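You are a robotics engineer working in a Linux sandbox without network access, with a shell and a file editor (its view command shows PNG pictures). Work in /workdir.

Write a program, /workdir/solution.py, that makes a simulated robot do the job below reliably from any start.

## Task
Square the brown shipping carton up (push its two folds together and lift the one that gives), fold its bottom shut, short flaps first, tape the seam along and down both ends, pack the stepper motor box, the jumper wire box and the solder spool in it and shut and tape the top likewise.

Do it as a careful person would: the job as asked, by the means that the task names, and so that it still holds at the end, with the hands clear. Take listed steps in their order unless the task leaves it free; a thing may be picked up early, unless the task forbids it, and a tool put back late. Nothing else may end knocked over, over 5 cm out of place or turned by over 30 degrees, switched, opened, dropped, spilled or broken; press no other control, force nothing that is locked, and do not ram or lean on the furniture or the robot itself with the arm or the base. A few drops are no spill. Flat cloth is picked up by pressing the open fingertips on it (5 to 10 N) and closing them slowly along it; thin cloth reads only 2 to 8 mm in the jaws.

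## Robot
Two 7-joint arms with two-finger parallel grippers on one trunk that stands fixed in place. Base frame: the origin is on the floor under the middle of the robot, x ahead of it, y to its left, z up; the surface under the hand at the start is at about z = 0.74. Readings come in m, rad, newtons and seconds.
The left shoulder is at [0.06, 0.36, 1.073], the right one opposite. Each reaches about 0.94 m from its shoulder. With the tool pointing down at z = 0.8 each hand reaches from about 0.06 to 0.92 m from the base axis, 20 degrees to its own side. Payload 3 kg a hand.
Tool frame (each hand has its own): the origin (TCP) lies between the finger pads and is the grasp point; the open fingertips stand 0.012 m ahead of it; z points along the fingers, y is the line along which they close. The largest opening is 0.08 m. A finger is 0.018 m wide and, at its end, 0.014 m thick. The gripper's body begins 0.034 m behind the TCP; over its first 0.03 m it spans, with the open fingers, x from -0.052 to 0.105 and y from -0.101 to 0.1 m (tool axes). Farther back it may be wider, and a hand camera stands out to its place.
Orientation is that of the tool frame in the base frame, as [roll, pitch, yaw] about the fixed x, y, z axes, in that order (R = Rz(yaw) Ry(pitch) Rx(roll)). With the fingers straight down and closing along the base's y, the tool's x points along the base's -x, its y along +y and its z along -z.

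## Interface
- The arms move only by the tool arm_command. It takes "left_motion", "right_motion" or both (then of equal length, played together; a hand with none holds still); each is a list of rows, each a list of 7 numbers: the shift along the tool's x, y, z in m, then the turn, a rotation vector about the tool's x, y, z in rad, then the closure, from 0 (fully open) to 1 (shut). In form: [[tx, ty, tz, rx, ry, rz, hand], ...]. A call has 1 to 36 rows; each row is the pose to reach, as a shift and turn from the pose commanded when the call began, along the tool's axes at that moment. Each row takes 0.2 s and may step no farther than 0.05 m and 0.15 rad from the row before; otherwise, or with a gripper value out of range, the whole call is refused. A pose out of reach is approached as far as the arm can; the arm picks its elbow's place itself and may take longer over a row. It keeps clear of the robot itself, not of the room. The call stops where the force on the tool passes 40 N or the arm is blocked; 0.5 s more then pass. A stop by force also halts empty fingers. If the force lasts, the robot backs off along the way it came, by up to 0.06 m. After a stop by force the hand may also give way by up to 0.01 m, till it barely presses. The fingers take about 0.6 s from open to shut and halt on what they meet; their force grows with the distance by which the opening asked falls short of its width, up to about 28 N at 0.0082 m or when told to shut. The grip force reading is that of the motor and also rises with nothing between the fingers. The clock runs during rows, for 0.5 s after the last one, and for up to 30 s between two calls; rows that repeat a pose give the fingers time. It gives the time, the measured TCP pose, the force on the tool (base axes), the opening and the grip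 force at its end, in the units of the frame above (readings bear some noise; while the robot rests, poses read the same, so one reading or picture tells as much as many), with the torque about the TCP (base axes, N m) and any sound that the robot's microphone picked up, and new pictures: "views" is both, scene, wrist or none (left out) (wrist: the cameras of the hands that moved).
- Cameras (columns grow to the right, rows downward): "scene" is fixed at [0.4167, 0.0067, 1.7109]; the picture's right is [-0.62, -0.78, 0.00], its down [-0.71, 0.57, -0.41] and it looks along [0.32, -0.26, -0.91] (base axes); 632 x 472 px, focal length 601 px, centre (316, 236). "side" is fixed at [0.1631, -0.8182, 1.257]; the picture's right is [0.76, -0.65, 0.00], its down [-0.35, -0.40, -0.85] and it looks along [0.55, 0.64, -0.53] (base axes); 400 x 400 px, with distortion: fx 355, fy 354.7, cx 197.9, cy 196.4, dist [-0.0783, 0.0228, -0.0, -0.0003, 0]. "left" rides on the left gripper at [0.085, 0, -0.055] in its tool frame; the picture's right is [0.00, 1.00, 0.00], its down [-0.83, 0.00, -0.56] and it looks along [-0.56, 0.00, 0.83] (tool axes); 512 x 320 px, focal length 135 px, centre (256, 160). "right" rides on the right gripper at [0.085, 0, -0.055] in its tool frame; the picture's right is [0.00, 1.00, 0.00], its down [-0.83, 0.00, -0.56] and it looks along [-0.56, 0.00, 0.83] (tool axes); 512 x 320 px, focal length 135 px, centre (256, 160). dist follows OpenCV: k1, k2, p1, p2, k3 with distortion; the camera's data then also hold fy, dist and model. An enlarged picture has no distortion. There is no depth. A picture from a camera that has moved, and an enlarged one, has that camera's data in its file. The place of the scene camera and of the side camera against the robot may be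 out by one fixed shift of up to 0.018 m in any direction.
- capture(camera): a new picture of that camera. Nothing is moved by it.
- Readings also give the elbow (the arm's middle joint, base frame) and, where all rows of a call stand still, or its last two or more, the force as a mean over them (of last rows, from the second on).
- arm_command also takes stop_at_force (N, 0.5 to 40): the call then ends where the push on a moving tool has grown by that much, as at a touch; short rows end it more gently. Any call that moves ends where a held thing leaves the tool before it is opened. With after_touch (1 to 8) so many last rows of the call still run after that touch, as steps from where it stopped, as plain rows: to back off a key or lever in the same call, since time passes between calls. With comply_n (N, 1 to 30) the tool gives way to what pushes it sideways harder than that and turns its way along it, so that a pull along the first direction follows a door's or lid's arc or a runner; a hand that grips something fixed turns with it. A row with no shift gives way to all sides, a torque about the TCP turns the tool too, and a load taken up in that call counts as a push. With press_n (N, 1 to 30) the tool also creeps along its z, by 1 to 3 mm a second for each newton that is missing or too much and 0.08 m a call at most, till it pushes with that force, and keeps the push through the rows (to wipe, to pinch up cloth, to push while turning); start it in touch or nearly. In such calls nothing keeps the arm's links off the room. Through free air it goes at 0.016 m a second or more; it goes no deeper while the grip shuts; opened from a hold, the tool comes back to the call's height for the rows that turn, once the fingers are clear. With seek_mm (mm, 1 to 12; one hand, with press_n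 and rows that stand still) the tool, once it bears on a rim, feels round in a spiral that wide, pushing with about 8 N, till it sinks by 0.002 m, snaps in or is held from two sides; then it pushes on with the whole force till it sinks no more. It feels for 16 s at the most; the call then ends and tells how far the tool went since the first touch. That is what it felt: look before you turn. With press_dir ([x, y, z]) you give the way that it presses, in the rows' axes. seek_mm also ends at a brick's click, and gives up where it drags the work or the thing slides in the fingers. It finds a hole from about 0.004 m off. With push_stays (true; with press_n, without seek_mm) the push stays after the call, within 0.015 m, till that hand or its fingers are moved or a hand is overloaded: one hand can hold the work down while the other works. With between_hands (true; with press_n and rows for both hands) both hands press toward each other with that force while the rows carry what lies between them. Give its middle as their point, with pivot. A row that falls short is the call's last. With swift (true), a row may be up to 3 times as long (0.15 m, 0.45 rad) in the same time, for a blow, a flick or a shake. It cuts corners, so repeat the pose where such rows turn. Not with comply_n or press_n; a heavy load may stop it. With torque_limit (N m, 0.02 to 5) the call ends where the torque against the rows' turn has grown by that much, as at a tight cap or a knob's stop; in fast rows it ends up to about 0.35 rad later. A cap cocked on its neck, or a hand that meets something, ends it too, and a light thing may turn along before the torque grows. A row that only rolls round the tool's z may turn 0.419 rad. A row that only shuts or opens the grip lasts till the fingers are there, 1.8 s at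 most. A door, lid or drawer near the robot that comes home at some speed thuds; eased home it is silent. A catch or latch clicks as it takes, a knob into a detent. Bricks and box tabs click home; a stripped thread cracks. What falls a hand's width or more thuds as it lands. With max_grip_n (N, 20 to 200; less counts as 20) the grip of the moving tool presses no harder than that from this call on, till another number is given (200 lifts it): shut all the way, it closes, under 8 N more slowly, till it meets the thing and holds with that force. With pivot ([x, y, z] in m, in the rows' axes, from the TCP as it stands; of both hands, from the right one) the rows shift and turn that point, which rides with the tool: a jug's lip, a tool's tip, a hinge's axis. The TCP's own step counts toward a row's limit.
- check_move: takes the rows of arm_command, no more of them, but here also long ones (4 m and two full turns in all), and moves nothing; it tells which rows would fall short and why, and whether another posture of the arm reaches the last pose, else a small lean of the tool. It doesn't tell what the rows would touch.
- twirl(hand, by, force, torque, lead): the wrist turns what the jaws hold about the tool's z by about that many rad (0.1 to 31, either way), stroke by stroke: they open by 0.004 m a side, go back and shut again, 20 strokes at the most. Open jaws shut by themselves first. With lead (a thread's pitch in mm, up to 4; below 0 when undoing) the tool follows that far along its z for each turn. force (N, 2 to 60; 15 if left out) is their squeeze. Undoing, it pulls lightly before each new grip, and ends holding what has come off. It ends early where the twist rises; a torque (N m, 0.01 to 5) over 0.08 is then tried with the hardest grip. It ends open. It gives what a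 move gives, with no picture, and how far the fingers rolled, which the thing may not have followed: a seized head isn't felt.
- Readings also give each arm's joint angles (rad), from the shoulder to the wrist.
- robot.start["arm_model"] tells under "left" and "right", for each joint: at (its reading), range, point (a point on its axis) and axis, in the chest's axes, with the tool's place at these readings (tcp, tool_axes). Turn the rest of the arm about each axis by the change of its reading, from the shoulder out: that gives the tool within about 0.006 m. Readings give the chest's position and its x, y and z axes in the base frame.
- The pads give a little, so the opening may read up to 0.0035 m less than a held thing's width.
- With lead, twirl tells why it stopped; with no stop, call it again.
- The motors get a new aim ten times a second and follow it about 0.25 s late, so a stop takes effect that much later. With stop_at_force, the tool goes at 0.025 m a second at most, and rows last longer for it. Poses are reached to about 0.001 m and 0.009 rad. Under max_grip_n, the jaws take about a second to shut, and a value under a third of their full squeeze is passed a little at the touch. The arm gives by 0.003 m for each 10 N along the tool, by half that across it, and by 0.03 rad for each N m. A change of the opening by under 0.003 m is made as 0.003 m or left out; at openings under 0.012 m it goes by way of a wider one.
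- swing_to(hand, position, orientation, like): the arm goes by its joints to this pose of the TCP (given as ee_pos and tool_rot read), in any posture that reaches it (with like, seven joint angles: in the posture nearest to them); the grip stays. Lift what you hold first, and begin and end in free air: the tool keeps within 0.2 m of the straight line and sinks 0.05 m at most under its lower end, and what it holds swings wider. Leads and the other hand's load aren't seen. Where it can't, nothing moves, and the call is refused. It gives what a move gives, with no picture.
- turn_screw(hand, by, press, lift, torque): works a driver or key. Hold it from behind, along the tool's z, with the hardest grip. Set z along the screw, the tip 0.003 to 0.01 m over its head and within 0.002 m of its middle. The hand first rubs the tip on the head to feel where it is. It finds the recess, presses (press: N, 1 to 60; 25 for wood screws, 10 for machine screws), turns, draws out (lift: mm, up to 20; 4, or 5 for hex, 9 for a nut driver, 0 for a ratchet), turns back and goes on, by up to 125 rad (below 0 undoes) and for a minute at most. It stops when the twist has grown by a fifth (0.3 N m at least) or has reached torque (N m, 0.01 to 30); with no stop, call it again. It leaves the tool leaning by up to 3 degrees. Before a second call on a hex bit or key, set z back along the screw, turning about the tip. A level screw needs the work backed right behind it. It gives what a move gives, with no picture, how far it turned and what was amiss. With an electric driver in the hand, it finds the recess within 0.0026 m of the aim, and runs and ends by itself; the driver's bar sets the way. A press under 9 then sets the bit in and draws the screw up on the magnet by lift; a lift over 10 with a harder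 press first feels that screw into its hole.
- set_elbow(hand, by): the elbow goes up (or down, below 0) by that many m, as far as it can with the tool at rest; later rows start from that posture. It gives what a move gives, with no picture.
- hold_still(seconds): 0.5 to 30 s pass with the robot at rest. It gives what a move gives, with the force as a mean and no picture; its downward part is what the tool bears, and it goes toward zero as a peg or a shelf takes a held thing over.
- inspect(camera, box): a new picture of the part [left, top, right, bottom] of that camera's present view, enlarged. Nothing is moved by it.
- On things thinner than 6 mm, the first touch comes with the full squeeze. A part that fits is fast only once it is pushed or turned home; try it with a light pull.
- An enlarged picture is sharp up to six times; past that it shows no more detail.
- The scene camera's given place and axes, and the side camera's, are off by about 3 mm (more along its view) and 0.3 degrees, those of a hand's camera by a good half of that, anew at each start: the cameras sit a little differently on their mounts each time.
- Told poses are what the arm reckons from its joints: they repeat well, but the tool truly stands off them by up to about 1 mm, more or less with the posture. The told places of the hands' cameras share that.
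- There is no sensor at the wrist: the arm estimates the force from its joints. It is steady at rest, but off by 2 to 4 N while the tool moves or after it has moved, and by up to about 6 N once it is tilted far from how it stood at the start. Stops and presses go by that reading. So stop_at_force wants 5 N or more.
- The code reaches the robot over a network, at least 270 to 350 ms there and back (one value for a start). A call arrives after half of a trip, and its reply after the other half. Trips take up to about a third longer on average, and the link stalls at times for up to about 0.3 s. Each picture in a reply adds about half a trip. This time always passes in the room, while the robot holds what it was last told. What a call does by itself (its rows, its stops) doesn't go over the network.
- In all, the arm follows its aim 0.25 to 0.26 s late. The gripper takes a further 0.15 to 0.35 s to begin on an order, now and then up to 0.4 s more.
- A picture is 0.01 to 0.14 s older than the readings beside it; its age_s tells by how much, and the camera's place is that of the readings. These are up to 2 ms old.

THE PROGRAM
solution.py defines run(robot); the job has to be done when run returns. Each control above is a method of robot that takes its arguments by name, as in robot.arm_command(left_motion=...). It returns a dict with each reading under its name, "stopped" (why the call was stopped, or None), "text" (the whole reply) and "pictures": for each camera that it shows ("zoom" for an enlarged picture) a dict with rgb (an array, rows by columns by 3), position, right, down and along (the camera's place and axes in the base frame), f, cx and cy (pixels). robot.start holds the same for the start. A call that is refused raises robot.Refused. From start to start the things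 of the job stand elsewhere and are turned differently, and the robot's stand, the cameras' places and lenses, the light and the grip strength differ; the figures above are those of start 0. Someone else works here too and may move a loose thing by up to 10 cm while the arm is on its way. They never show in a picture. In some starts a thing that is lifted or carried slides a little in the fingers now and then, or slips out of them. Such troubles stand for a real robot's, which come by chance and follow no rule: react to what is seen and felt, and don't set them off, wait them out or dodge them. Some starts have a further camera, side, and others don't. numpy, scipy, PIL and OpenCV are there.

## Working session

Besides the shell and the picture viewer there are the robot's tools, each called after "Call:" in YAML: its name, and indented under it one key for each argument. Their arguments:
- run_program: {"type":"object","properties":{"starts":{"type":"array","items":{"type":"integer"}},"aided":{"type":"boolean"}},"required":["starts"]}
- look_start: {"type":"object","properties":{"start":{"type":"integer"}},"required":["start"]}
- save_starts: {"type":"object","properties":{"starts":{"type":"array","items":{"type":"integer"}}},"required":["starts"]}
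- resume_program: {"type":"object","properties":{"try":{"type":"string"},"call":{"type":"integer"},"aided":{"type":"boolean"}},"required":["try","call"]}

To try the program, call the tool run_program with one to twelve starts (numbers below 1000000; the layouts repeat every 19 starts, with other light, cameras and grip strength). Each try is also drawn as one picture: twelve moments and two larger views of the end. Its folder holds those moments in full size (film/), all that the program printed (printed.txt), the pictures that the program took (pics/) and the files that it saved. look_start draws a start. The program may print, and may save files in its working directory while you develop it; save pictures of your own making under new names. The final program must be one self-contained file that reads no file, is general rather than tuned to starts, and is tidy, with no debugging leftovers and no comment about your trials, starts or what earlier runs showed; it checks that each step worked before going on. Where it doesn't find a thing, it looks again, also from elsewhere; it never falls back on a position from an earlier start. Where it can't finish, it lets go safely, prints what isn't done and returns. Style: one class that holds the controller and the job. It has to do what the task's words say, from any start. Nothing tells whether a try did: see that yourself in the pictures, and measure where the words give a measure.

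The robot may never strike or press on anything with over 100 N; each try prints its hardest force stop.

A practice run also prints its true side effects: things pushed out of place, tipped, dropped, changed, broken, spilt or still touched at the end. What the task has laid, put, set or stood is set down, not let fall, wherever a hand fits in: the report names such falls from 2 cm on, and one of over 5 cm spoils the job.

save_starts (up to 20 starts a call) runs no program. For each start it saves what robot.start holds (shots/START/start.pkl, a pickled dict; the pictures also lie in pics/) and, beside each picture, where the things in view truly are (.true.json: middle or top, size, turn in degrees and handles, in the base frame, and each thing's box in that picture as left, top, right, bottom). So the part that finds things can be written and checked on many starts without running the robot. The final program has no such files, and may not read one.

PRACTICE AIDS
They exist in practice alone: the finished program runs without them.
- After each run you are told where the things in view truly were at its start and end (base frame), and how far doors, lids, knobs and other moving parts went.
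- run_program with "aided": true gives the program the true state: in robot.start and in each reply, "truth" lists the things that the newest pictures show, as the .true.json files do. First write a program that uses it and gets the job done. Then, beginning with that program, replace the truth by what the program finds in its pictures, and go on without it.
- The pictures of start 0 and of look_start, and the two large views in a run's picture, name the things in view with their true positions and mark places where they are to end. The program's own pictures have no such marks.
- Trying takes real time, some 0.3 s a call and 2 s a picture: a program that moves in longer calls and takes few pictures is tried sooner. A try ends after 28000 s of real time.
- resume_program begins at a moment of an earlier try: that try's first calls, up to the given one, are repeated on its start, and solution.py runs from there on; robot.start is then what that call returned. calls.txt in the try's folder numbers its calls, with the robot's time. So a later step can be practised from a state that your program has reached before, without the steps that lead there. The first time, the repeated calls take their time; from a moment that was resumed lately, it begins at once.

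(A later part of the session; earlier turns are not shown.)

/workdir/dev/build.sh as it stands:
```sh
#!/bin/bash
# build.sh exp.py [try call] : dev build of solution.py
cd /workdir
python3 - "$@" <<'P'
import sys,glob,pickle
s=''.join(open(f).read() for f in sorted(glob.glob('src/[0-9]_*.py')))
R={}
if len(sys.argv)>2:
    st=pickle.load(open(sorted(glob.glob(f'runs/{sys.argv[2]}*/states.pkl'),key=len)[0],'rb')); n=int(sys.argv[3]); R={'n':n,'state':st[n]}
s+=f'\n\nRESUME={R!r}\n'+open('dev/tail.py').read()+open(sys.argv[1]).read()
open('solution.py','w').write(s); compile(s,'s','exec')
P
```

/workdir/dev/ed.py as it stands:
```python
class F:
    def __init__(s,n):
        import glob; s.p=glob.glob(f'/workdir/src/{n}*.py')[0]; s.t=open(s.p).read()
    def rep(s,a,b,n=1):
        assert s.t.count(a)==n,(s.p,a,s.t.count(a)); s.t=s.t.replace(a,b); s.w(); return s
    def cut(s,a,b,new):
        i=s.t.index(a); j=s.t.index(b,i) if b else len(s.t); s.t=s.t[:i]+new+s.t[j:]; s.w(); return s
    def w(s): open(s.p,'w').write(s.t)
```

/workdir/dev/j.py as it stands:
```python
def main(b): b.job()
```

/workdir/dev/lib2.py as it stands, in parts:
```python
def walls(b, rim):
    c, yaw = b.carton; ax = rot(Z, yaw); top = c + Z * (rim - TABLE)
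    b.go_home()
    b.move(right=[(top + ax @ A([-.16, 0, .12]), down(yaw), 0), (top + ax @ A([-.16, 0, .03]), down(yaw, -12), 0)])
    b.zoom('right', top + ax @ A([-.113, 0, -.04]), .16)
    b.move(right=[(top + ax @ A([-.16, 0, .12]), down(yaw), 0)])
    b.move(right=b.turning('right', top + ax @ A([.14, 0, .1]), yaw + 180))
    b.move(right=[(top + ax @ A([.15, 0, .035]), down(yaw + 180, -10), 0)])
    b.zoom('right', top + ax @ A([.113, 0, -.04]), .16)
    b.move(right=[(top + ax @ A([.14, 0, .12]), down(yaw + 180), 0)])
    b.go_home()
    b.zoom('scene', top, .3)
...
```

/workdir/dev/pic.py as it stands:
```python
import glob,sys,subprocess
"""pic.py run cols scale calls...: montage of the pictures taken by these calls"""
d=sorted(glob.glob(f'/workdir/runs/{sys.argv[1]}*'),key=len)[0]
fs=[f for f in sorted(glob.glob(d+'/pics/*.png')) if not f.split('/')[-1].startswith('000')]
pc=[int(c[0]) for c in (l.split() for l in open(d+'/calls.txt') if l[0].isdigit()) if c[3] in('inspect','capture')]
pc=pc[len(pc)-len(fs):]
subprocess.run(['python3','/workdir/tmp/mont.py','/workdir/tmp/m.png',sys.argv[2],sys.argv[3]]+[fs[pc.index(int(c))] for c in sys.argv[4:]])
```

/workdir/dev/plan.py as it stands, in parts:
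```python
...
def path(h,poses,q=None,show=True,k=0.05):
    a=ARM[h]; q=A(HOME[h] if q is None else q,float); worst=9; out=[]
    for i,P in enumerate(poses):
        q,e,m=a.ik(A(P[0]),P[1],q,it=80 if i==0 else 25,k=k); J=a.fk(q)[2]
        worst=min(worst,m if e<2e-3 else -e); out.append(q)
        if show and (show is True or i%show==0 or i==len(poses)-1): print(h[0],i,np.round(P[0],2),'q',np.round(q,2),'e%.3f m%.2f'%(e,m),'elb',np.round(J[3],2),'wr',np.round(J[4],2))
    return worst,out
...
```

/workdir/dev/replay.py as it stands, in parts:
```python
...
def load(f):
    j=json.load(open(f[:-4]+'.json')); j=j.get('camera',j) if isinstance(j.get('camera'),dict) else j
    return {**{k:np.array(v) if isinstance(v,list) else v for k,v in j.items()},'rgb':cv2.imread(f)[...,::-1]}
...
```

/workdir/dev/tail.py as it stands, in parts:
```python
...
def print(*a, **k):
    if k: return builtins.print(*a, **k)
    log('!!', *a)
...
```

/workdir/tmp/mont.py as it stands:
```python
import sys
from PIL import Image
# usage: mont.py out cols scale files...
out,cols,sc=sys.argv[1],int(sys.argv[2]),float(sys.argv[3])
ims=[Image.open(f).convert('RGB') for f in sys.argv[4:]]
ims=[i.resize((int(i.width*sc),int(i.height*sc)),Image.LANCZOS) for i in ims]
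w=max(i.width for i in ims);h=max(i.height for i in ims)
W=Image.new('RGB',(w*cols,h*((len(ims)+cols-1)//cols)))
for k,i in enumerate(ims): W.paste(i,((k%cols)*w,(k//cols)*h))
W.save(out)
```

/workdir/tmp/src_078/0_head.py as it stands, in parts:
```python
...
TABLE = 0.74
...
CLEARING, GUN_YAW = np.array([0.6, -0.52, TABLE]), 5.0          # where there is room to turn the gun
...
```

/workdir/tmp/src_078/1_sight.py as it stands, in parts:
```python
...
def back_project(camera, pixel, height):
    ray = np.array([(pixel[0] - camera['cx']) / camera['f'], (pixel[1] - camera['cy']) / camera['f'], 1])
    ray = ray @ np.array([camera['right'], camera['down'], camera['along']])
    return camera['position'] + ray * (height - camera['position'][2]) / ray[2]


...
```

View /workdir/tmp/m.png

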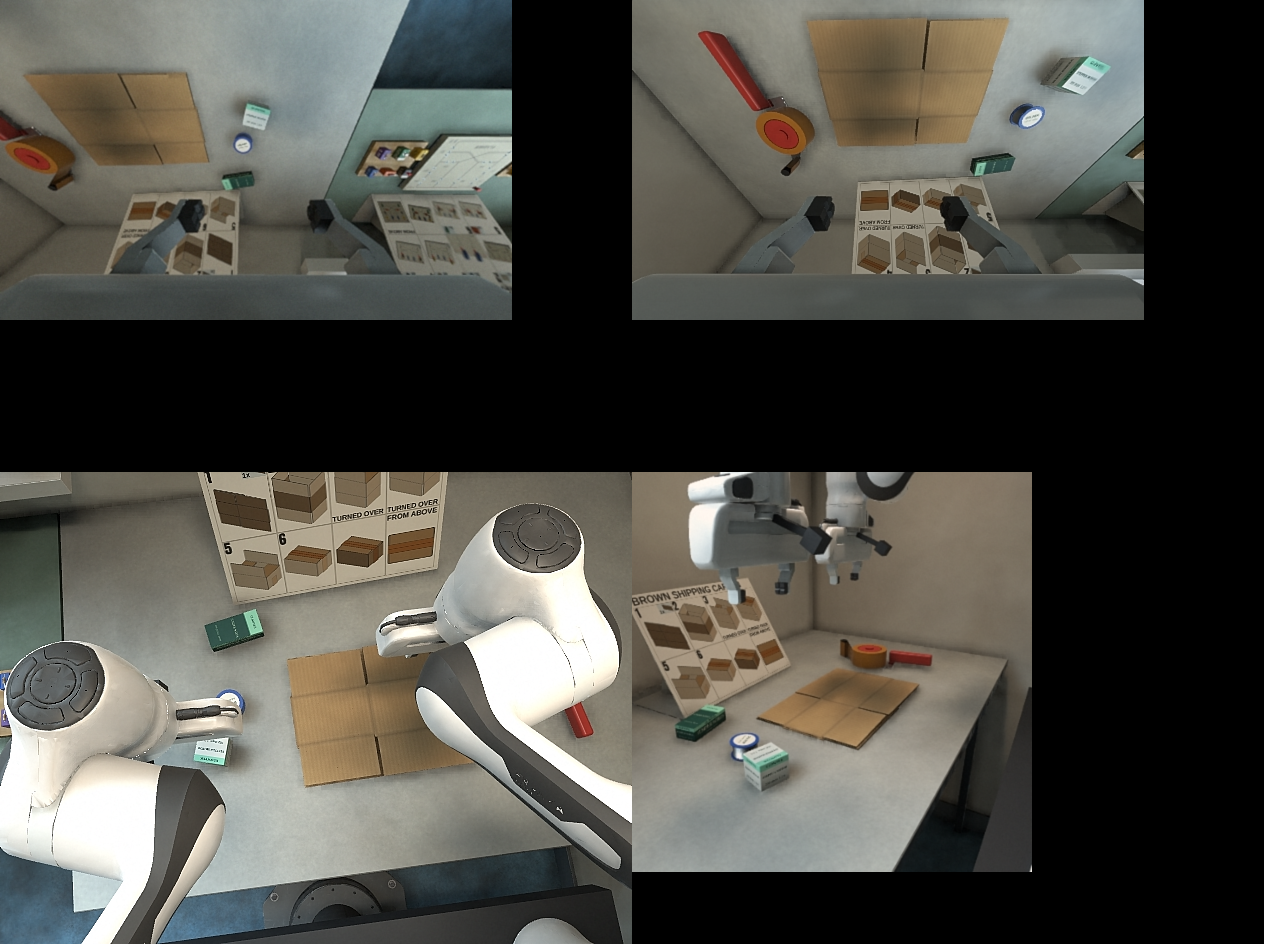

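```bash
cd /workdir && cat > tmp/w1.py <<'P'
import sys; sys.path.insert(0,'/workdir/dev')
from replay import *
c=load('shots/9/pics/000_right.png')
for p in ((0,71),(60,140),(130,218)): print(back_project(c,p,.74))
for s in range(19):
    T={}
    for f in glob.glob(f'shots/{s}/pics/*.true.json'):
        for t in json.load(open(f))['things']: T[t['name']]=t
    g=T.get('red tape gun')
    print(s, T.get('purple resistor block',{}).get('centre'), g and (g['centre'],g['yaw']), T.get('leaflet',{}).get('centre'))
P
python3 tmp/w1.py
```

```text
[ 0.4923248 -0.7420977  0.74     ]
[ 0.65783172 -0.74654303  0.74      ]
[ 1.0415899  -0.74711809  0.74      ]
0 [0.662, 0.368, 0.765] None None
1 [0.612, 0.468, 0.765] ([0.636, -0.584, 0.769], 12.0) None
2 [0.712, 0.418, 0.765] None None
3 [0.612, 0.368, 0.765] None None
4 [0.612, 0.418, 0.765] ([0.663, -0.665, 0.769], 20.0) [0.936, -0.28, 0.873]
5 [0.612, 0.368, 0.765] None None
6 [0.612, 0.418, 0.765] ([0.642, -0.498, 0.769], 10.0) None
7 [0.662, 0.518, 0.765] ([0.739, -0.514, 0.769], 13.0) None
8 [0.662, 0.418, 0.765] None None
9 None ([0.589, -0.45, 0.769], 11.0) [0.902, -0.071, 0.873]
10 [0.612, 0.418, 0.765] ([0.561, -0.582, 0.769], 18.0) None
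11 [0.712, 0.518, 0.765] ([0.706, -0.508, 0.769], 8.0) None
12 [0.662, 0.368, 0.765] ([0.611, -0.648, 0.769], -11.0) [0.926, -0.257, 0.873]
13 [0.662, 0.468, 0.765] None [0.952, -0.238, 0.873]
14 None ([0.64, -0.638, 0.769], 27.0) None
15 [0.612, 0.468, 0.765] ([0.66, -0.563, 0.769], -13.0) None
16 [0.712, 0.468, 0.765] None [0.972, -0.175, 0.873]
17 None ([0.697, -0.571, 0.769], 12.0) None
18 [0.612, 0.368, 0.765] None None
```

```bash
cd /workdir && python3 - <<'P'
import sys; sys.path.insert(0,'dev')
from ed import F
f=F('0')
f.rep("np.array([0.6, -0.52, TABLE]), 5.0 ","np.array([0.6, -0.47, TABLE]), 5.0 ")
f.rep("GUN_WAY = np.array([0.55, -0.52, 0.97])","GUN_WAY = np.array([0.55, -0.41, 0.97])                         # where it is hung upright, the wrist clear of the room's wall")
f=F('4')
f.rep("return CLEARING + plate * 0.029 + tilt @","return CLEARING - plate * 0.051 + tilt @")
f.rep("self.gun = CLEARING + plate * 0.08, yaw","self.gun = CLEARING, yaw")
P
sed -i 's/down(yaw + 180, -10), 0)\])/down(yaw + 180, -10), 0)], may_stop=True)/; s/yaw + 180))$/yaw + 180), may_stop=True)/; s/down(yaw + 180), 0)\])/down(yaw + 180), 0)], may_stop=True)/' dev/lib2.py; head -12 dev/lib2.py
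for s in 23 29 30; do grep -a "inspect" runs/079_start$s/calls.txt | awk '{printf "%s ",$1}' | tr ' ' '\n' | awk '($1>243&&$1<277)||$1>346&&$1<363||$1>440' | tr '\n' ' '; echo; done; grep -a "roll \|heard" runs/079_start29/log.txt | cut -c1-150 | tail -28
```

```text
def walls(b, rim):
    c, yaw = b.carton; ax = rot(Z, yaw); top = c + Z * (rim - TABLE)
    b.go_home()
    b.move(right=[(top + ax @ A([-.16, 0, .12]), down(yaw), 0), (top + ax @ A([-.16, 0, .03]), down(yaw, -12), 0)])
    b.zoom('right', top + ax @ A([-.113, 0, -.04]), .16)
    b.move(right=[(top + ax @ A([-.16, 0, .12]), down(yaw), 0)])
    b.move(right=b.turning('right', top + ax @ A([.14, 0, .1]), yaw + 180), may_stop=True)
    b.move(right=[(top + ax @ A([.15, 0, .035]), down(yaw + 180, -10), 0)], may_stop=True)
    b.zoom('right', top + ax @ A([.113, 0, -.04]), .16)
    b.move(right=[(top + ax @ A([.14, 0, .12]), down(yaw + 180), 0)], may_stop=True)
    b.go_home()
    b.zoom('scene', top, .3)
259 260 261 262 263 266 271 276 347 348 349 350 351 352 354 461 462 463 464 465 468 473 477 
244 247 252 257 258 259 260 262 263 264 272 273 274 349 350 351 352 353 355 441 442 443 444 445 448 453 457 
244 246 247 248 252 260 261 262 263 264 266 267 268 272 347 348 349 352 357 362 450 454 455 456 457 458 460 470 474 475 476 478 479 480 489 490 491 492 493 494 496 497 498 506 507 508 509 510 511 512 513 515 516 517 521 547 548 549 550 551 554 559 563 
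#221 t379 roll |r e[2,-1,0] F[7,2,-2] gap23.9 heard: rip
#222 t384 roll |r e[0,-1,3] F[1,1,7] gap22.1 heard: rip, rip, rip
#223 t385 roll |r e[0,0,2] F[1,1,7] gap22.1
#226 t397 roll |r e[0,1,1] F[1,0,5] gap22.1 LIM q[-0.04,-0.45,0.16,2.89,1.51,1.51,-0.36] heard: rip, rip, rip, rip
#227 t400 roll |r e[1,0,0] F[0,0,-1] gap22.1 LIM q[-0.06,-0.37,0.12,3.02,1.52,1.54,-0.78]
#228 t402 roll |r e[-2,0,0] F[-5,-2,-1] gap22.1 LIM q[-0.06,-0.26,0.11,3.0,1.54,1.54,-0.95] heard: rip
#229 t404 roll |r e[-2,0,-1] F[-6,-2,-1] gap22.1 LIM q[-0.06,-0.13,0.11,2.98,1.53,1.53,-1.08] heard: rip
#230 t408 roll |r e[0,0,0] F[1,0,-2] gap22.1 heard: rip
#231 t410 roll |r e[0,0,0] F[-2,-1,-2] gap22.1 heard: snap
#422 t753 roll |r e[2,1,1] F[7,2,-2] gap23.9 heard: rip
#423 t758 roll |r e[0,0,5] F[2,0,10] gap22.1 heard: rip, rip
#424 t759 roll |r e[0,0,3] F[1,2,5] gap22.1
#427 t771 roll |r e[-1,0,2] F[0,1,2] gap22.4 heard: rip, rip, rip, rip
#428 t775 roll |r e[-1,0,0] F[0,1,-2] gap22.1 LIM q[-0.16,0.0,0.2,2.92,1.47,1.5,-1.05]
#429 t776 roll |r e[-3,-1,0] F[-7,-3,-2] gap22.1 heard: rip
#430 t778 roll |r e[-4,-1,-1] F[-9,-4,-1] gap22.4 heard: rip
#431 t782 roll |r e[-1,0,1] F[0,0,-4] gap22.4 heard: rip
#432 t785 roll |r e[-1,0,0] F[-1,0,-3] gap22.4 heard: snap
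```

```bash
cd /workdir && python3 dev/pic.py 079_start23 6 0.3 266 271 276 468 473 477 && cp tmp/m.png tmp/a.png && python3 dev/pic.py 079_start29 6 0.3 247 252 257 448 453 457 && cp tmp/m.png tmp/b.png && python3 dev/pic.py 079_start30 6 0.3 352 357 362 554 559 563 && python3 -c "
import cv2,numpy as np
ims=[cv2.imread(f'tmp/{n}.png') for n in 'abm']; w=max(i.shape[1] for i in ims)
im=np.vstack([np.pad(i,((0,0),(0,w-i.shape[1]),(0,0))) for i in ims]); print(im.shape); cv2.imwrite('tmp/m.png',im)"
```

```text
(423, 1134, 3)
```

View /workdir/tmp/m.png

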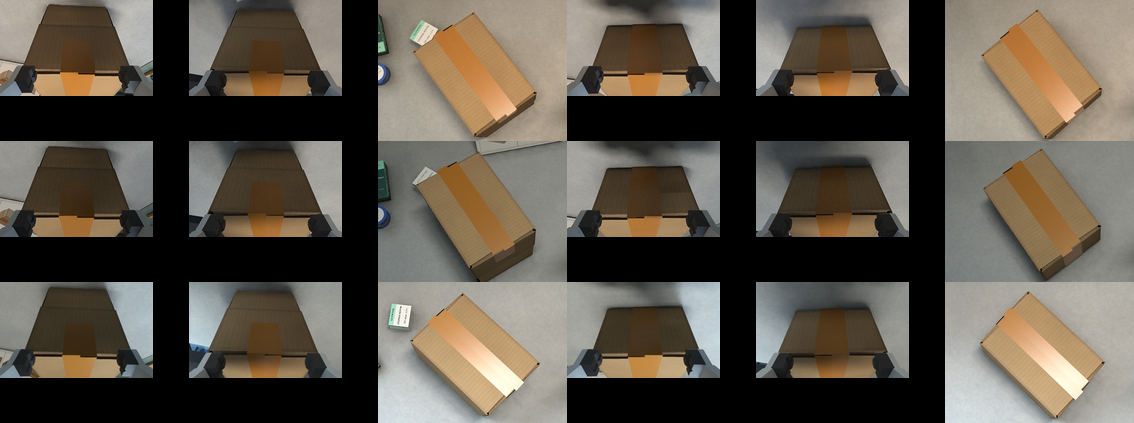

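```bash
cd /workdir && dev/build.sh dev/j.py
```

```text
(no output)
```

Call:
run_program:
  starts: [47,40,41,43,44,45,46,50,51,52]
  aided: true

```text
start 47: the program ran to its end; ended at 885 s after 498 calls; force stops 0; side effects: none; picture: runs/080_start47/film.png
truly, at the start (base frame, m): brown shipping carton middle [0.544, -0.069, 0.742], turned -89.0 degrees; stepper motor box middle [0.504, 0.195, 0.764], turned 74.0 degrees; brown shipping carton inside top [0.499, -0.07, 0.818], turned -89.0 degrees; jumper wire box middle [0.735, 0.135, 0.755], turned -169.0 degrees; solder spool middle [0.588, 0.158, 0.755], turned 106.0 degrees; brown shipping carton back top flap middle [0.635, -0.218, 0.751], turned to 0.0 degrees (shut 90.0, open 0.0); brown shipping carton back wall middle [0.547, -0.219, 0.751], turned to 178.0 degrees (shut 90.0, open 0.0); brown shipping carton back bottom flap middle [0.458, -0.221, 0.751], turned to 0.0 degrees (shut 90.0, open 0.0); red tape gun middle [0.589, -0.45, 0.769], turned 11.0 degrees; purple resistor block middle [0.612, 0.568, 0.765], turned -90.0 degrees; brown shipping carton front top flap middle [0.633, -0.068, 0.742], turned to 0.0 degrees (shut 90.0, open 0.0); blue resistor block middle [0.682, 0.568, 0.765], turned -90.0 degrees; brown shipping carton left top flap middle [0.628, -0.033, 0.748], turned to 0.0 degrees (shut 90.0, open 0.0); brown shipping carton left wall middle [0.543, -0.034, 0.748], turned to 2.0 degrees (shut 90.0, open 0.0); brown shipping carton front bottom flap middle [0.455, -0.071, 0.742], turned to 0.0 degrees (shut 90.0, open 0.0); transistor block middle [0.612, 0.62, 0.766], turned -90.0 degrees
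truly, at the end (base frame, m): brown shipping carton middle [0.55, 0.038, 0.792], turned 23.0 degrees; stepper motor box middle [0.596, -0.054, 0.797], turned 114.0 degrees; brown shipping carton inside top [0.579, -0.033, 0.748], turned 23.0 degrees; jumper wire box middle [0.581, -0.021, 0.758], turned -157.0 degrees; solder spool middle [0.572, 0.001, 0.788], turned 134.0 degrees; brown shipping carton front top flap middle [0.564, 0.003, 0.843], turned to 90.4 degrees (shut 90.0, open 0.0); red tape gun middle [0.59, -0.448, 0.769], turned 11.0 degrees; brown shipping carton left top flap middle [0.514, -0.059, 0.837], turned to 93.0 degrees (shut 90.0, open 0.0); brown shipping carton back top flap middle [0.6, -0.066, 0.843], turned to 90.3 degrees (shut 90.0, open 0.0); brown shipping carton left wall middle [0.479, -0.075, 0.792], turned to 87.4 degrees (shut 90.0, open 0.0); brown shipping carton back wall middle [0.615, -0.101, 0.792], turned to 92.6 degrees (shut 90.0, open 0.0); brown shipping carton right top flap middle [0.651, -0.004, 0.834], turned to 98.1 degrees (shut 90.0, open 0.0); brown shipping carton front bottom flap middle [0.564, 0.003, 0.742], turned to 90.0 degrees (shut 90.0, open 0.0); brown shipping carton left bottom flap middle [0.514, -0.059, 0.745], turned to 89.7 degrees (shut 90.0, open 0.0); brown shipping carton right wall middle [0.685, 0.012, 0.792], turned to 87.4 degrees (shut 90.0, open 0.0)
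truly, parts that move: brown shipping carton back top flap turns from 90 (shut) to 0 (open) degrees: 0 at the start, -110 to 90.5 on the way, 90.3 at the end; brown shipping carton back wall turns from 90 (shut) to 0 (open) degrees: 178 at the start, 48.6 to 178 on the way, 92.6 at the end; brown shipping carton back bottom flap turns from 90 (shut) to 0 (open) degrees: 0 at the start, 0 to 90.4 on the way, 90 at the end; brown shipping carton front top flap turns from 90 (shut) to 0 (open) degrees: 0 at the start, -110.2 to 90.4 on the way, 90.4 at the end; brown shipping carton left top flap turns from 90 (shut) to 0 (open) degrees: 0 at the start, 0 to 156.3 on the way, 93 at the end; brown shipping carton left wall turns from 90 (shut) to 0 (open) degrees: 2 at the start, 2 to 131.4 on the way, 87.4 at the end; brown shipping carton front bottom flap turns from 90 (shut) to 0 (open) degrees: 0 at the start, 0 to 90.4 on the way, 90 at the end; brown shipping carton left bottom flap turns from 90 (shut) to 0 (open) degrees: 0 at the start, 0 to 154.5 on the way, 89.7 at the end

start 40: the program ran to its end; ended at 857 s after 484 calls; force stops 0; side effects: none; picture: runs/080_start40/film.png
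truly, at the start (base frame, m): brown shipping carton middle [0.562, -0.084, 0.742], turned -93.0 degrees; stepper motor box middle [0.848, -0.01, 0.764], turned 120.0 degrees; brown shipping carton inside top [0.518, -0.081, 0.818], turned -93.0 degrees; jumper wire box middle [0.636, 0.107, 0.755], turned 81.0 degrees; solder spool middle [0.813, 0.094, 0.755], turned 71.0 degrees; brown shipping carton back top flap middle [0.642, -0.239, 0.751], turned to 0.0 degrees (shut 90.0, open 0.0); brown shipping carton back wall middle [0.553, -0.234, 0.751], turned to 178.0 degrees (shut 90.0, open 0.0); brown shipping carton right wall middle [0.551, -0.269, 0.744], turned to 2.0 degrees (shut 90.0, open 0.0); brown shipping carton back bottom flap middle [0.465, -0.228, 0.751], turned to 0.0 degrees (shut 90.0, open 0.0); brown shipping carton right bottom flap middle [0.467, -0.264, 0.744], turned to -0.0 degrees (shut 90.0, open 0.0); purple resistor block middle [0.712, 0.418, 0.765], turned -90.0 degrees; brown shipping carton left bottom flap middle [0.479, -0.044, 0.748], turned to 0.0 degrees (shut 90.0, open 0.0); brown shipping carton front top flap middle [0.651, -0.089, 0.742], turned to 0.0 degrees (shut 90.0, open 0.0); brown shipping carton left wall middle [0.564, -0.049, 0.748], turned to 2.0 degrees (shut 90.0, open 0.0); brown shipping carton left top flap middle [0.649, -0.054, 0.748], turned to 0.0 degrees (shut 90.0, open 0.0); transistor block middle [0.712, 0.47, 0.766], turned -90.0 degrees
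truly, at the end (base frame, m): brown shipping carton middle [0.549, 0.035, 0.792], turned 22.0 degrees; stepper motor box middle [0.592, -0.059, 0.797], turned -158.0 degrees; brown shipping carton inside top [0.577, -0.036, 0.748], turned 22.0 degrees; jumper wire box middle [0.579, -0.026, 0.758], turned 22.0 degrees; solder spool middle [0.569, -0.004, 0.788], turned -139.0 degrees; brown shipping carton front top flap middle [0.563, 0.0, 0.843], turned to 90.4 degrees (shut 90.0, open 0.0); brown shipping carton left top flap middle [0.512, -0.061, 0.837], turned to 92.5 degrees (shut 90.0, open 0.0); brown shipping carton back top flap middle [0.598, -0.07, 0.843], turned to 90.4 degrees (shut 90.0, open 0.0); brown shipping carton left wall middle [0.477, -0.077, 0.792], turned to 87.4 degrees (shut 90.0, open 0.0); brown shipping carton back wall middle [0.612, -0.105, 0.792], turned to 92.6 degrees (shut 90.0, open 0.0); brown shipping carton right top flap middle [0.65, -0.009, 0.835], turned to 96.9 degrees (shut 90.0, open 0.0); brown shipping carton left bottom flap middle [0.512, -0.061, 0.747], turned to 92.2 degrees (shut 90.0, open 0.0); brown shipping carton front bottom flap middle [0.563, 0.0, 0.742], turned to 90.0 degrees (shut 90.0, open 0.0); purple resistor block middle [0.712, 0.418, 0.765], turned -90.0 degrees; brown shipping carton right wall middle [0.684, 0.006, 0.792], turned to 87.4 degrees (shut 90.0, open 0.0)
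truly, parts that move: brown shipping carton back top flap turns from 90 (shut) to 0 (open) degrees: 0 at the start, -109.9 to 90.5 on the way, 90.4 at the end; brown shipping carton back wall turns from 90 (shut) to 0 (open) degrees: 178 at the start, 48.9 to 178 on the way, 92.6 at the end; brown shipping carton right wall turns from 90 (shut) to 0 (open) degrees: 2 at the start, 2 to 131.1 on the way, 87.4 at the end; brown shipping carton back bottom flap turns from 90 (shut) to 0 (open) degrees: 0 at the start, -0.7 to 90.4 on the way, 90 at the end; brown shipping carton right bottom flap turns from 90 (shut) to 0 (open) degrees: -0 at the start, -0 to 154.6 on the way, 89.7 at the end; brown shipping carton left bottom flap turns from 90 (shut) to 0 (open) degrees: 0 at the start, 0 to 160.2 on the way, 92.2 at the end; brown shipping carton front top flap turns from 90 (shut) to 0 (open) degrees: 0 at the start, -110 to 90.4 on the way, 90.4 at the end; brown shipping carton left wall turns from 90 (shut) to 0 (open) degrees: 2 at the start, 2 to 131.1 on the way, 87.4 at the end

start 41: the program ran to its end; ended at 812 s after 461 calls; force stops 0; side effects: none; picture: runs/080_start41/film.png
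truly, at the start (base frame, m): brown shipping carton middle [0.566, -0.166, 0.742], turned -85.0 degrees; stepper motor box middle [0.548, 0.082, 0.764], turned -117.0 degrees; brown shipping carton inside top [0.521, -0.17, 0.818], turned -85.0 degrees; jumper wire box middle [0.809, 0.116, 0.755], turned 179.0 degrees; solder spool middle [0.716, -0.063, 0.755], turned 126.0 degrees; brown shipping carton back wall middle [0.578, -0.316, 0.751], turned to 178.0 degrees (shut 90.0, open 0.0); brown shipping carton right wall middle [0.581, -0.351, 0.744], turned to 2.0 degrees (shut 90.0, open 0.0); brown shipping carton back top flap middle [0.666, -0.309, 0.751], turned to 0.0 degrees (shut 90.0, open 0.0); brown shipping carton back bottom flap middle [0.489, -0.323, 0.751], turned to 0.0 degrees (shut 90.0, open 0.0); brown shipping carton right bottom flap middle [0.496, -0.358, 0.744], turned to -0.0 degrees (shut 90.0, open 0.0); blue resistor block middle [0.682, 0.368, 0.765], turned -90.0 degrees; purple resistor block middle [0.612, 0.368, 0.765], turned -90.0 degrees; brown shipping carton left top flap middle [0.648, -0.125, 0.748], turned to 0.0 degrees (shut 90.0, open 0.0); brown shipping carton left wall middle [0.563, -0.131, 0.748], turned to 2.0 degrees (shut 90.0, open 0.0); brown shipping carton front top flap middle [0.654, -0.159, 0.742], turned to 0.0 degrees (shut 90.0, open 0.0); brown shipping carton front bottom flap middle [0.477, -0.174, 0.742], turned to 0.0 degrees (shut 90.0, open 0.0)
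truly, at the end (base frame, m): brown shipping carton middle [0.552, 0.024, 0.792], turned 22.0 degrees; stepper motor box middle [0.595, -0.073, 0.797], turned -159.0 degrees; brown shipping carton inside top [0.581, -0.047, 0.748], turned 22.0 degrees; jumper wire box middle [0.582, -0.039, 0.758], turned -158.0 degrees; solder spool middle [0.573, -0.016, 0.788], turned -152.0 degrees; brown shipping carton left top flap middle [0.514, -0.071, 0.837], turned to 93.7 degrees (shut 90.0, open 0.0); purple resistor block middle [0.612, 0.368, 0.765], turned -90.0 degrees; brown shipping carton front top flap middle [0.566, -0.011, 0.843], turned to 90.4 degrees (shut 90.0, open 0.0); brown shipping carton back top flap middle [0.601, -0.08, 0.843], turned to 90.4 degrees (shut 90.0, open 0.0); brown shipping carton left wall middle [0.48, -0.087, 0.792], turned to 87.4 degrees (shut 90.0, open 0.0); transistor block middle [0.612, 0.42, 0.766], turned -90.0 degrees; brown shipping carton back wall middle [0.615, -0.116, 0.792], turned to 92.6 degrees (shut 90.0, open 0.0); blue resistor block middle [0.682, 0.368, 0.765], turned -90.0 degrees; brown shipping carton right top flap middle [0.653, -0.02, 0.835], turned to 95.9 degrees (shut 90.0, open 0.0); block holder middle [0.647, 0.42, 0.748], turned -90.0 degrees; capacitor block middle [0.682, 0.42, 0.766], turned -90.0 degrees
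truly, parts that move: brown shipping carton back wall turns from 90 (shut) to 0 (open) degrees: 178 at the start, 49.7 to 178 on the way, 92.6 at the end; brown shipping carton right wall turns from 90 (shut) to 0 (open) degrees: 2 at the start, 2 to 130.3 on the way, 87.4 at the end; brown shipping carton back top flap turns from 90 (shut) to 0 (open) degrees: 0 at the start, -110 to 90.5 on the way, 90.4 at the end; brown shipping carton back bottom flap turns from 90 (shut) to 0 (open) degrees: 0 at the start, 0 to 90.5 on the way, 90 at the end; brown shipping carton right bottom flap turns from 90 (shut) to 0 (open) degrees: -0 at the start, -0 to 160.1 on the way, 92.2 at the end; brown shipping carton left top flap turns from 90 (shut) to 0 (open) degrees: 0 at the start, 0 to 157.5 on the way, 93.7 at the end; brown shipping carton left wall turns from 90 (shut) to 0 (open) degrees: 2 at the start, 2 to 130.3 on the way, 87.4 at the end; brown shipping carton front top flap turns from 90 (shut) to 0 (open) degrees: 0 at the start, -110.2 to 90.4 on the way, 90.4 at the end

start 43: the program ran to its end; ended at 865 s after 485 calls; force stops 0; side effects: none; picture: runs/080_start43/film.png
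truly, at the start (base frame, m): stepper motor box middle [0.75, 0.02, 0.764], turned 157.0 degrees; brown shipping carton inside top [0.559, -0.215, 0.818], turned -156.0 degrees; jumper wire box middle [0.768, -0.096, 0.755], turned -114.0 degrees; solder spool middle [0.522, -0.012, 0.755], turned 28.0 degrees; brown shipping carton back top flap middle [0.476, -0.397, 0.751], turned to 0.0 degrees (shut 90.0, open 0.0); brown shipping carton back wall middle [0.44, -0.316, 0.751], turned to 178.0 degrees (shut 90.0, open 0.0); brown shipping carton left bottom flap middle [0.574, -0.164, 0.748], turned to 0.0 degrees (shut 90.0, open 0.0); brown shipping carton front bottom flap middle [0.541, -0.174, 0.742], turned to 0.0 degrees (shut 90.0, open 0.0); brown shipping carton back bottom flap middle [0.404, -0.235, 0.751], turned to 0.0 degrees (shut 90.0, open 0.0); brown shipping carton right bottom flap middle [0.373, -0.253, 0.744], turned to -0.0 degrees (shut 90.0, open 0.0); brown shipping carton front top flap middle [0.613, -0.337, 0.742], turned to 0.0 degrees (shut 90.0, open 0.0); brown shipping carton left top flap middle [0.643, -0.319, 0.748], turned to 0.0 degrees (shut 90.0, open 0.0); brown shipping carton left wall middle [0.609, -0.241, 0.748], turned to 2.0 degrees (shut 90.0, open 0.0); purple resistor block middle [0.612, 0.368, 0.765], turned -90.0 degrees; blue resistor block middle [0.682, 0.368, 0.765], turned -90.0 degrees
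truly, at the end (base frame, m): brown shipping carton middle [0.549, 0.032, 0.792], turned 23.0 degrees; stepper motor box middle [0.594, -0.063, 0.797], turned -66.0 degrees; brown shipping carton inside top [0.578, -0.039, 0.748], turned 23.0 degrees; jumper wire box middle [0.58, -0.031, 0.758], turned 24.0 degrees; solder spool middle [0.571, -0.007, 0.788], turned 73.0 degrees; brown shipping carton front top flap middle [0.563, -0.003, 0.843], turned to 90.4 degrees (shut 90.0, open 0.0); brown shipping carton left top flap middle [0.513, -0.065, 0.837], turned to 93.7 degrees (shut 90.0, open 0.0); purple resistor block middle [0.612, 0.368, 0.765], turned -90.0 degrees; brown shipping carton left wall middle [0.479, -0.081, 0.792], turned to 87.4 degrees (shut 90.0, open 0.0); brown shipping carton back top flap middle [0.6, -0.072, 0.843], turned to 90.4 degrees (shut 90.0, open 0.0); transistor block middle [0.612, 0.42, 0.766], turned -90.0 degrees; brown shipping carton back wall middle [0.614, -0.107, 0.792], turned to 92.6 degrees (shut 90.0, open 0.0); blue resistor block middle [0.682, 0.368, 0.765], turned -90.0 degrees; brown shipping carton right top flap middle [0.65, -0.01, 0.834], turned to 97.6 degrees (shut 90.0, open 0.0); block holder middle [0.647, 0.42, 0.748], turned -90.0 degrees; capacitor block middle [0.682, 0.42, 0.766], turned -90.0 degrees
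truly, parts that move: brown shipping carton back top flap turns from 90 (shut) to 0 (open) degrees: 0 at the start, -110.5 to 90.5 on the way, 90.4 at the end; brown shipping carton back wall turns from 90 (shut) to 0 (open) degrees: 178 at the start, 49 to 178 on the way, 92.6 at the end; brown shipping carton left bottom flap turns from 90 (shut) to 0 (open) degrees: 0 at the start, -0.2 to 153.8 on the way, 89.7 at the end; brown shipping carton front bottom flap turns from 90 (shut) to 0 (open) degrees: 0 at the start, 0 to 90.4 on the way, 90 at the end; brown shipping carton back bottom flap turns from 90 (shut) to 0 (open) degrees: 0 at the start, 0 to 90.3 on the way, 90 at the end; brown shipping carton right bottom flap turns from 90 (shut) to 0 (open) degrees: -0 at the start, -0 to 163.3 on the way, 93.8 at the end; brown shipping carton front top flap turns from 90 (shut) to 0 (open) degrees: 0 at the start, -110.1 to 90.4 on the way, 90.4 at the end; brown shipping carton left top flap turns from 90 (shut) to 0 (open) degrees: 0 at the start, 0 to 157.3 on the way, 93.7 at the end

start 44: the program ran to its end; ended at 906 s after 503 calls; force stops 0; side effects: none; picture: runs/080_start44/film.png
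truly, at the start (base frame, m): brown shipping carton middle [0.522, -0.162, 0.742], turned -131.0 degrees; stepper motor box middle [0.53, 0.087, 0.764], turned 152.0 degrees; brown shipping carton inside top [0.489, -0.133, 0.818], turned -131.0 degrees; jumper wire box middle [0.748, -0.119, 0.755], turned 67.0 degrees; solder spool middle [0.74, 0.112, 0.755], turned -98.0 degrees; brown shipping carton back top flap middle [0.49, -0.334, 0.751], turned to 0.0 degrees (shut 90.0, open 0.0); brown shipping carton back wall middle [0.423, -0.275, 0.751], turned to 178.0 degrees (shut 90.0, open 0.0); brown shipping carton front top flap middle [0.589, -0.221, 0.742], turned to 0.0 degrees (shut 90.0, open 0.0); brown shipping carton left top flap middle [0.609, -0.192, 0.748], turned to 0.0 degrees (shut 90.0, open 0.0); red tape gun middle [0.642, -0.498, 0.769], turned 10.0 degrees; brown shipping carton back bottom flap middle [0.356, -0.216, 0.751], turned to 0.0 degrees (shut 90.0, open 0.0); brown shipping carton left wall middle [0.545, -0.136, 0.748], turned to 2.0 degrees (shut 90.0, open 0.0); purple resistor block middle [0.612, 0.418, 0.765], turned -90.0 degrees; brown shipping carton right bottom flap middle [0.336, -0.245, 0.744], turned to -0.0 degrees (shut 90.0, open 0.0); blue resistor block middle [0.682, 0.418, 0.765], turned -90.0 degrees; brown shipping carton front bottom flap middle [0.455, -0.104, 0.742], turned to 0.0 degrees (shut 90.0, open 0.0)
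truly, at the end (base frame, m): brown shipping carton middle [0.549, 0.034, 0.792], turned 23.0 degrees; stepper motor box middle [0.593, -0.059, 0.797], turned 114.0 degrees; brown shipping carton inside top [0.578, -0.037, 0.748], turned 23.0 degrees; jumper wire box middle [0.579, -0.026, 0.758], turned -156.0 degrees; solder spool middle [0.569, -0.003, 0.788], turned -20.0 degrees; brown shipping carton front top flap middle [0.563, -0.001, 0.843], turned to 90.5 degrees (shut 90.0, open 0.0); brown shipping carton left top flap middle [0.512, -0.062, 0.835], turned to 96.7 degrees (shut 90.0, open 0.0); brown shipping carton back top flap middle [0.599, -0.07, 0.843], turned to 90.5 degrees (shut 90.0, open 0.0); brown shipping carton left wall middle [0.478, -0.078, 0.792], turned to 87.4 degrees (shut 90.0, open 0.0); purple resistor block middle [0.612, 0.418, 0.765], turned -90.0 degrees; brown shipping carton back wall middle [0.614, -0.105, 0.792], turned to 92.6 degrees (shut 90.0, open 0.0); brown shipping carton right top flap middle [0.65, -0.008, 0.833], turned to 99.1 degrees (shut 90.0, open 0.0); red tape gun middle [0.644, -0.496, 0.769], turned 10.0 degrees; transistor block middle [0.612, 0.47, 0.766], turned -90.0 degrees; blue resistor block middle [0.682, 0.418, 0.765], turned -90.0 degrees; brown shipping carton left bottom flap middle [0.513, -0.062, 0.745], turned to 89.7 degrees (shut 90.0, open 0.0)
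truly, parts that move: brown shipping carton back top flap turns from 90 (shut) to 0 (open) degrees: 0 at the start, -109.4 to 90.5 on the way, 90.5 at the end; brown shipping carton back wall turns from 90 (shut) to 0 (open) degrees: 178 at the start, 48.9 to 178 on the way, 92.6 at the end; brown shipping carton front top flap turns from 90 (shut) to 0 (open) degrees: 0 at the start, -110.8 to 90.5 on the way, 90.5 at the end; brown shipping carton left top flap turns from 90 (shut) to 0 (open) degrees: 0 at the start, 0 to 159.4 on the way, 96.7 at the end; brown shipping carton back bottom flap turns from 90 (shut) to 0 (open) degrees: 0 at the start, 0 to 90.3 on the way, 90 at the end; brown shipping carton left wall turns from 90 (shut) to 0 (open) degrees: 2 at the start, 2 to 131.1 on the way, 87.4 at the end; brown shipping carton right bottom flap turns from 90 (shut) to 0 (open) degrees: -0 at the start, -0 to 166.1 on the way, 93.8 at the end; brown shipping carton front bottom flap turns from 90 (shut) to 0 (open) degrees: 0 at the start, 0 to 90.3 on the way, 90 at the end

start 45: the program ran to its end; ended at 486 s after 299 calls; force stops 0; side effects: spares carton left bottom is still touched; spares carton right bottom is still touched; spares carton front bottom is still touched; spares carton front top is still touched; spares carton right is still touched; picture: runs/080_start45/film.png
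truly, at the start (base frame, m): stepper motor box middle [0.702, 0.068, 0.764], turned -51.0 degrees; brown shipping carton inside top [0.697, -0.068, 0.818], turned -153.0 degrees; jumper wire box middle [0.709, 0.192, 0.755], turned 134.0 degrees; solder spool middle [0.86, 0.143, 0.755], turned 130.0 degrees; brown shipping carton back top flap middle [0.623, -0.255, 0.751], turned to 0.0 degrees (shut 90.0, open 0.0); brown shipping carton back wall middle [0.583, -0.176, 0.751], turned to 178.0 degrees (shut 90.0, open 0.0); brown shipping carton back bottom flap middle [0.543, -0.096, 0.751], turned to 0.0 degrees (shut 90.0, open 0.0); brown shipping carton right bottom flap middle [0.514, -0.116, 0.744], turned to -0.0 degrees (shut 90.0, open 0.0); brown shipping carton front top flap middle [0.757, -0.187, 0.742], turned to 0.0 degrees (shut 90.0, open 0.0); brown shipping carton left top flap middle [0.787, -0.168, 0.748], turned to 0.0 degrees (shut 90.0, open 0.0); brown shipping carton left wall middle [0.748, -0.092, 0.748], turned to 2.0 degrees (shut 90.0, open 0.0); brown shipping carton front bottom flap middle [0.677, -0.029, 0.742], turned to 0.0 degrees (shut 90.0, open 0.0); brown shipping carton left bottom flap middle [0.71, -0.016, 0.748], turned to 0.0 degrees (shut 90.0, open 0.0); red tape gun middle [0.739, -0.514, 0.769], turned 13.0 degrees; purple resistor block middle [0.662, 0.518, 0.765], turned -90.0 degrees; leaflet middle [0.969, -0.171, 0.873], turned -93.0 degrees
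truly, at the end (base frame, m): brown shipping carton middle [0.255, 0.344, 1.122], turned 89.0 degrees; stepper motor box middle [0.73, 0.102, 0.764], turned -90.0 degrees; brown shipping carton inside top [0.343, 0.342, 1.112], turned 89.0 degrees; jumper wire box middle [0.319, 0.35, 1.113], turned 89.0 degrees; solder spool middle [0.86, 0.143, 0.755], turned 130.0 degrees; brown shipping carton front bottom flap middle [0.31, 0.341, 1.091], turned to 90.1 degrees (shut 90.0, open 0.0); brown shipping carton back bottom flap middle [0.381, 0.349, 1.122], turned to 90.2 degrees (shut 90.0, open 0.0); brown shipping carton right bottom flap middle [0.347, 0.419, 1.107], turned to 90.9 degrees (shut 90.0, open 0.0); brown shipping carton left bottom flap middle [0.341, 0.272, 1.115], turned to 93.1 degrees (shut 90.0, open 0.0); brown shipping carton back wall middle [0.396, 0.352, 1.183], turned to 92.6 degrees (shut 90.0, open 0.0); brown shipping carton right wall middle [0.327, 0.46, 1.146], turned to 87.4 degrees (shut 90.0, open 0.0); brown shipping carton left wall middle [0.324, 0.237, 1.159], turned to 87.4 degrees (shut 90.0, open 0.0); brown shipping carton back top flap middle [0.396, 0.357, 1.262], turned to -54.8 degrees (shut 90.0, open 0.0); brown shipping carton left top flap middle [0.29, 0.242, 1.237], turned to 0.1 degrees (shut 90.0, open 0.0)
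truly, parts that move: brown shipping carton back top flap turns from 90 (shut) to 0 (open) degrees: 0 at the start, -108.6 to 1.7 on the way, -54.8 at the end; brown shipping carton back wall turns from 90 (shut) to 0 (open) degrees: 178 at the start, 49.5 to 178 on the way, 92.6 at the end; brown shipping carton back bottom flap turns from 90 (shut) to 0 (open) degrees: 0 at the start, 0 to 90.5 on the way, 90.2 at the end; brown shipping carton right bottom flap turns from 90 (shut) to 0 (open) degrees: -0 at the start, -0.3 to 148.7 on the way, 90.9 at the end; brown shipping carton front top flap turns from 90 (shut) to 0 (open) degrees: 0 at the start, -110.2 to 1.5 on the way, -55.9 at the end; brown shipping carton left top flap turns from 90 (shut) to 0 (open) degrees: 0 at the start, -0.1 to 0.8 on the way, 0.1 at the end; brown shipping carton left wall turns from 90 (shut) to 0 (open) degrees: 2 at the start, 2 to 130.5 on the way, 87.4 at the end; brown shipping carton front bottom flap turns from 90 (shut) to 0 (open) degrees: 0 at the start, 0 to 90.6 on the way, 90.1 at the end

start 46: the program ran to its end; ended at 871 s after 502 calls; force stops 0; side effects: none; picture: runs/080_start46/film.png
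truly, at the start (base frame, m): brown shipping carton middle [0.64, -0.189, 0.742], turned -118.0 degrees; stepper motor box middle [0.733, 0.19, 0.764], turned -74.0 degrees; brown shipping carton inside top [0.601, -0.167, 0.818], turned -118.0 degrees; jumper wire box middle [0.817, 0.08, 0.755], turned 177.0 degrees; solder spool middle [0.699, -0.011, 0.755], turned -34.0 degrees; brown shipping carton back wall middle [0.569, -0.321, 0.751], turned to 178.0 degrees (shut 90.0, open 0.0); brown shipping carton back bottom flap middle [0.491, -0.279, 0.751], turned to 0.0 degrees (shut 90.0, open 0.0); brown shipping carton back top flap middle [0.647, -0.363, 0.751], turned to 0.0 degrees (shut 90.0, open 0.0); brown shipping carton right bottom flap middle [0.478, -0.311, 0.744], turned to -0.0 degrees (shut 90.0, open 0.0); brown shipping carton front bottom flap middle [0.562, -0.147, 0.742], turned to 0.0 degrees (shut 90.0, open 0.0); brown shipping carton left wall middle [0.657, -0.158, 0.748], turned to 2.0 degrees (shut 90.0, open 0.0); brown shipping carton front top flap middle [0.718, -0.231, 0.742], turned to 0.0 degrees (shut 90.0, open 0.0); brown shipping carton left bottom flap middle [0.582, -0.117, 0.748], turned to 0.0 degrees (shut 90.0, open 0.0); brown shipping carton left top flap middle [0.731, -0.198, 0.748], turned to 0.0 degrees (shut 90.0, open 0.0); purple resistor block middle [0.662, 0.418, 0.765], turned -90.0 degrees; blue resistor block middle [0.732, 0.418, 0.765], turned -90.0 degrees
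truly, at the end (base frame, m): brown shipping carton middle [0.549, 0.032, 0.792], turned 22.0 degrees; stepper motor box middle [0.592, -0.063, 0.797], turned -158.0 degrees; brown shipping carton inside top [0.577, -0.039, 0.748], turned 22.0 degrees; jumper wire box middle [0.579, -0.03, 0.758], turned -158.0 degrees; solder spool middle [0.569, -0.005, 0.788], turned 37.0 degrees; brown shipping carton front top flap middle [0.563, -0.003, 0.843], turned to 90.4 degrees (shut 90.0, open 0.0); brown shipping carton left top flap middle [0.511, -0.064, 0.837], turned to 93.4 degrees (shut 90.0, open 0.0); brown shipping carton back top flap middle [0.598, -0.073, 0.843], turned to 90.4 degrees (shut 90.0, open 0.0); brown shipping carton left wall middle [0.476, -0.079, 0.792], turned to 87.4 degrees (shut 90.0, open 0.0); brown shipping carton back wall middle [0.612, -0.108, 0.792], turned to 92.6 degrees (shut 90.0, open 0.0); brown shipping carton right top flap middle [0.65, -0.012, 0.835], turned to 96.5 degrees (shut 90.0, open 0.0); purple resistor block middle [0.662, 0.418, 0.765], turned -90.0 degrees; brown shipping carton left bottom flap middle [0.511, -0.064, 0.746], turned to 90.7 degrees (shut 90.0, open 0.0); transistor block middle [0.662, 0.47, 0.766], turned -90.0 degrees; brown shipping carton front bottom flap middle [0.563, -0.003, 0.742], turned to 90.0 degrees (shut 90.0, open 0.0); brown shipping carton right wall middle [0.684, 0.003, 0.792], turned to 87.4 degrees (shut 90.0, open 0.0)
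truly, parts that move: brown shipping carton back wall turns from 90 (shut) to 0 (open) degrees: 178 at the start, 48.4 to 178 on the way, 92.6 at the end; brown shipping carton back bottom flap turns from 90 (shut) to 0 (open) degrees: 0 at the start, 0 to 90.4 on the way, 90 at the end; brown shipping carton back top flap turns from 90 (shut) to 0 (open) degrees: 0 at the start, -109.2 to 90.5 on the way, 90.4 at the end; brown shipping carton right bottom flap turns from 90 (shut) to 0 (open) degrees: -0 at the start, -0 to 159.8 on the way, 92 at the end; brown shipping carton front bottom flap turns from 90 (shut) to 0 (open) degrees: 0 at the start, 0 to 90.5 on the way, 90 at the end; brown shipping carton left wall turns from 90 (shut) to 0 (open) degrees: 2 at the start, 2 to 131.6 on the way, 87.4 at the end; brown shipping carton front top flap turns from 90 (shut) to 0 (open) degrees: 0 at the start, -109.9 to 90.4 on the way, 90.4 at the end; brown shipping carton left bottom flap turns from 90 (shut) to 0 (open) degrees: 0 at the start, 0 to 157.3 on the way, 90.7 at the end

start 50: the program ran to its end; ended at 755 s after 432 calls; force stops 0; side effects: none; picture: runs/080_start50/film.png
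truly, at the start (base frame, m): stepper motor box middle [0.558, -0.126, 0.764], turned -50.0 degrees; brown shipping carton inside top [0.625, -0.247, 0.818], turned -155.0 degrees; jumper wire box middle [0.604, 0.088, 0.755], turned -10.0 degrees; solder spool middle [0.702, -0.045, 0.755], turned 175.0 degrees; brown shipping carton back wall middle [0.507, -0.35, 0.751], turned to 178.0 degrees (shut 90.0, open 0.0); brown shipping carton back top flap middle [0.544, -0.431, 0.751], turned to 0.0 degrees (shut 90.0, open 0.0); brown shipping carton right bottom flap middle [0.44, -0.288, 0.744], turned to -0.0 degrees (shut 90.0, open 0.0); brown shipping carton back bottom flap middle [0.47, -0.27, 0.751], turned to 0.0 degrees (shut 90.0, open 0.0); brown shipping carton front top flap middle [0.681, -0.368, 0.742], turned to 0.0 degrees (shut 90.0, open 0.0); brown shipping carton front bottom flap middle [0.607, -0.207, 0.742], turned to 0.0 degrees (shut 90.0, open 0.0); brown shipping carton left bottom flap middle [0.64, -0.196, 0.748], turned to 0.0 degrees (shut 90.0, open 0.0); brown shipping carton left wall middle [0.676, -0.273, 0.748], turned to 2.0 degrees (shut 90.0, open 0.0); brown shipping carton left top flap middle [0.711, -0.35, 0.748], turned to 0.0 degrees (shut 90.0, open 0.0); red tape gun middle [0.611, -0.648, 0.769], turned -11.0 degrees
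truly, at the end (base frame, m): brown shipping carton middle [0.548, 0.034, 0.792], turned 24.0 degrees; stepper motor box middle [0.596, -0.057, 0.797], turned 26.0 degrees; brown shipping carton inside top [0.579, -0.036, 0.748], turned 24.0 degrees; jumper wire box middle [0.579, -0.025, 0.758], turned 25.0 degrees; solder spool middle [0.569, -0.002, 0.788], turned -125.0 degrees; brown shipping carton front top flap middle [0.564, -0.001, 0.843], turned to 90.4 degrees (shut 90.0, open 0.0); brown shipping carton left top flap middle [0.514, -0.063, 0.837], turned to 93.4 degrees (shut 90.0, open 0.0); brown shipping carton left wall middle [0.48, -0.08, 0.792], turned to 87.5 degrees (shut 90.0, open 0.0); brown shipping carton back top flap middle [0.601, -0.069, 0.843], turned to 90.4 degrees (shut 90.0, open 0.0); purple resistor block middle [0.662, 0.368, 0.765], turned -90.0 degrees; brown shipping carton back wall middle [0.616, -0.104, 0.792], turned to 92.5 degrees (shut 90.0, open 0.0); brown shipping carton right top flap middle [0.65, -0.006, 0.835], turned to 96.5 degrees (shut 90.0, open 0.0); transistor block middle [0.662, 0.42, 0.766], turned -90.0 degrees; brown shipping carton left bottom flap middle [0.514, -0.063, 0.746], turned to 89.9 degrees (shut 90.0, open 0.0); brown shipping carton front bottom flap middle [0.564, -0.001, 0.742], turned to 90.0 degrees (shut 90.0, open 0.0); blue resistor block middle [0.732, 0.368, 0.765], turned -90.0 degrees
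truly, parts that move: brown shipping carton back wall turns from 90 (shut) to 0 (open) degrees: 178 at the start, 48.4 to 178 on the way, 92.5 at the end; brown shipping carton back top flap turns from 90 (shut) to 0 (open) degrees: 0 at the start, -109.7 to 90.5 on the way, 90.4 at the end; brown shipping carton right bottom flap turns from 90 (shut) to 0 (open) degrees: -0 at the start, -0 to 162.4 on the way, 93.6 at the end; brown shipping carton back bottom flap turns from 90 (shut) to 0 (open) degrees: 0 at the start, 0 to 90.5 on the way, 90 at the end; brown shipping carton front top flap turns from 90 (shut) to 0 (open) degrees: 0 at the start, -110.3 to 90.4 on the way, 90.4 at the end; brown shipping carton front bottom flap turns from 90 (shut) to 0 (open) degrees: 0 at the start, 0 to 90.4 on the way, 90 at the end; brown shipping carton left bottom flap turns from 90 (shut) to 0 (open) degrees: 0 at the start, -0.1 to 156.1 on the way, 89.9 at the end; brown shipping carton left wall turns from 90 (shut) to 0 (open) degrees: 2 at the start, 2 to 131.6 on the way, 87.5 at the end

start 51: the program ran to its end; ended at 347 s after 243 calls; force stops 0; side effects: none; picture: runs/080_start51/film.png
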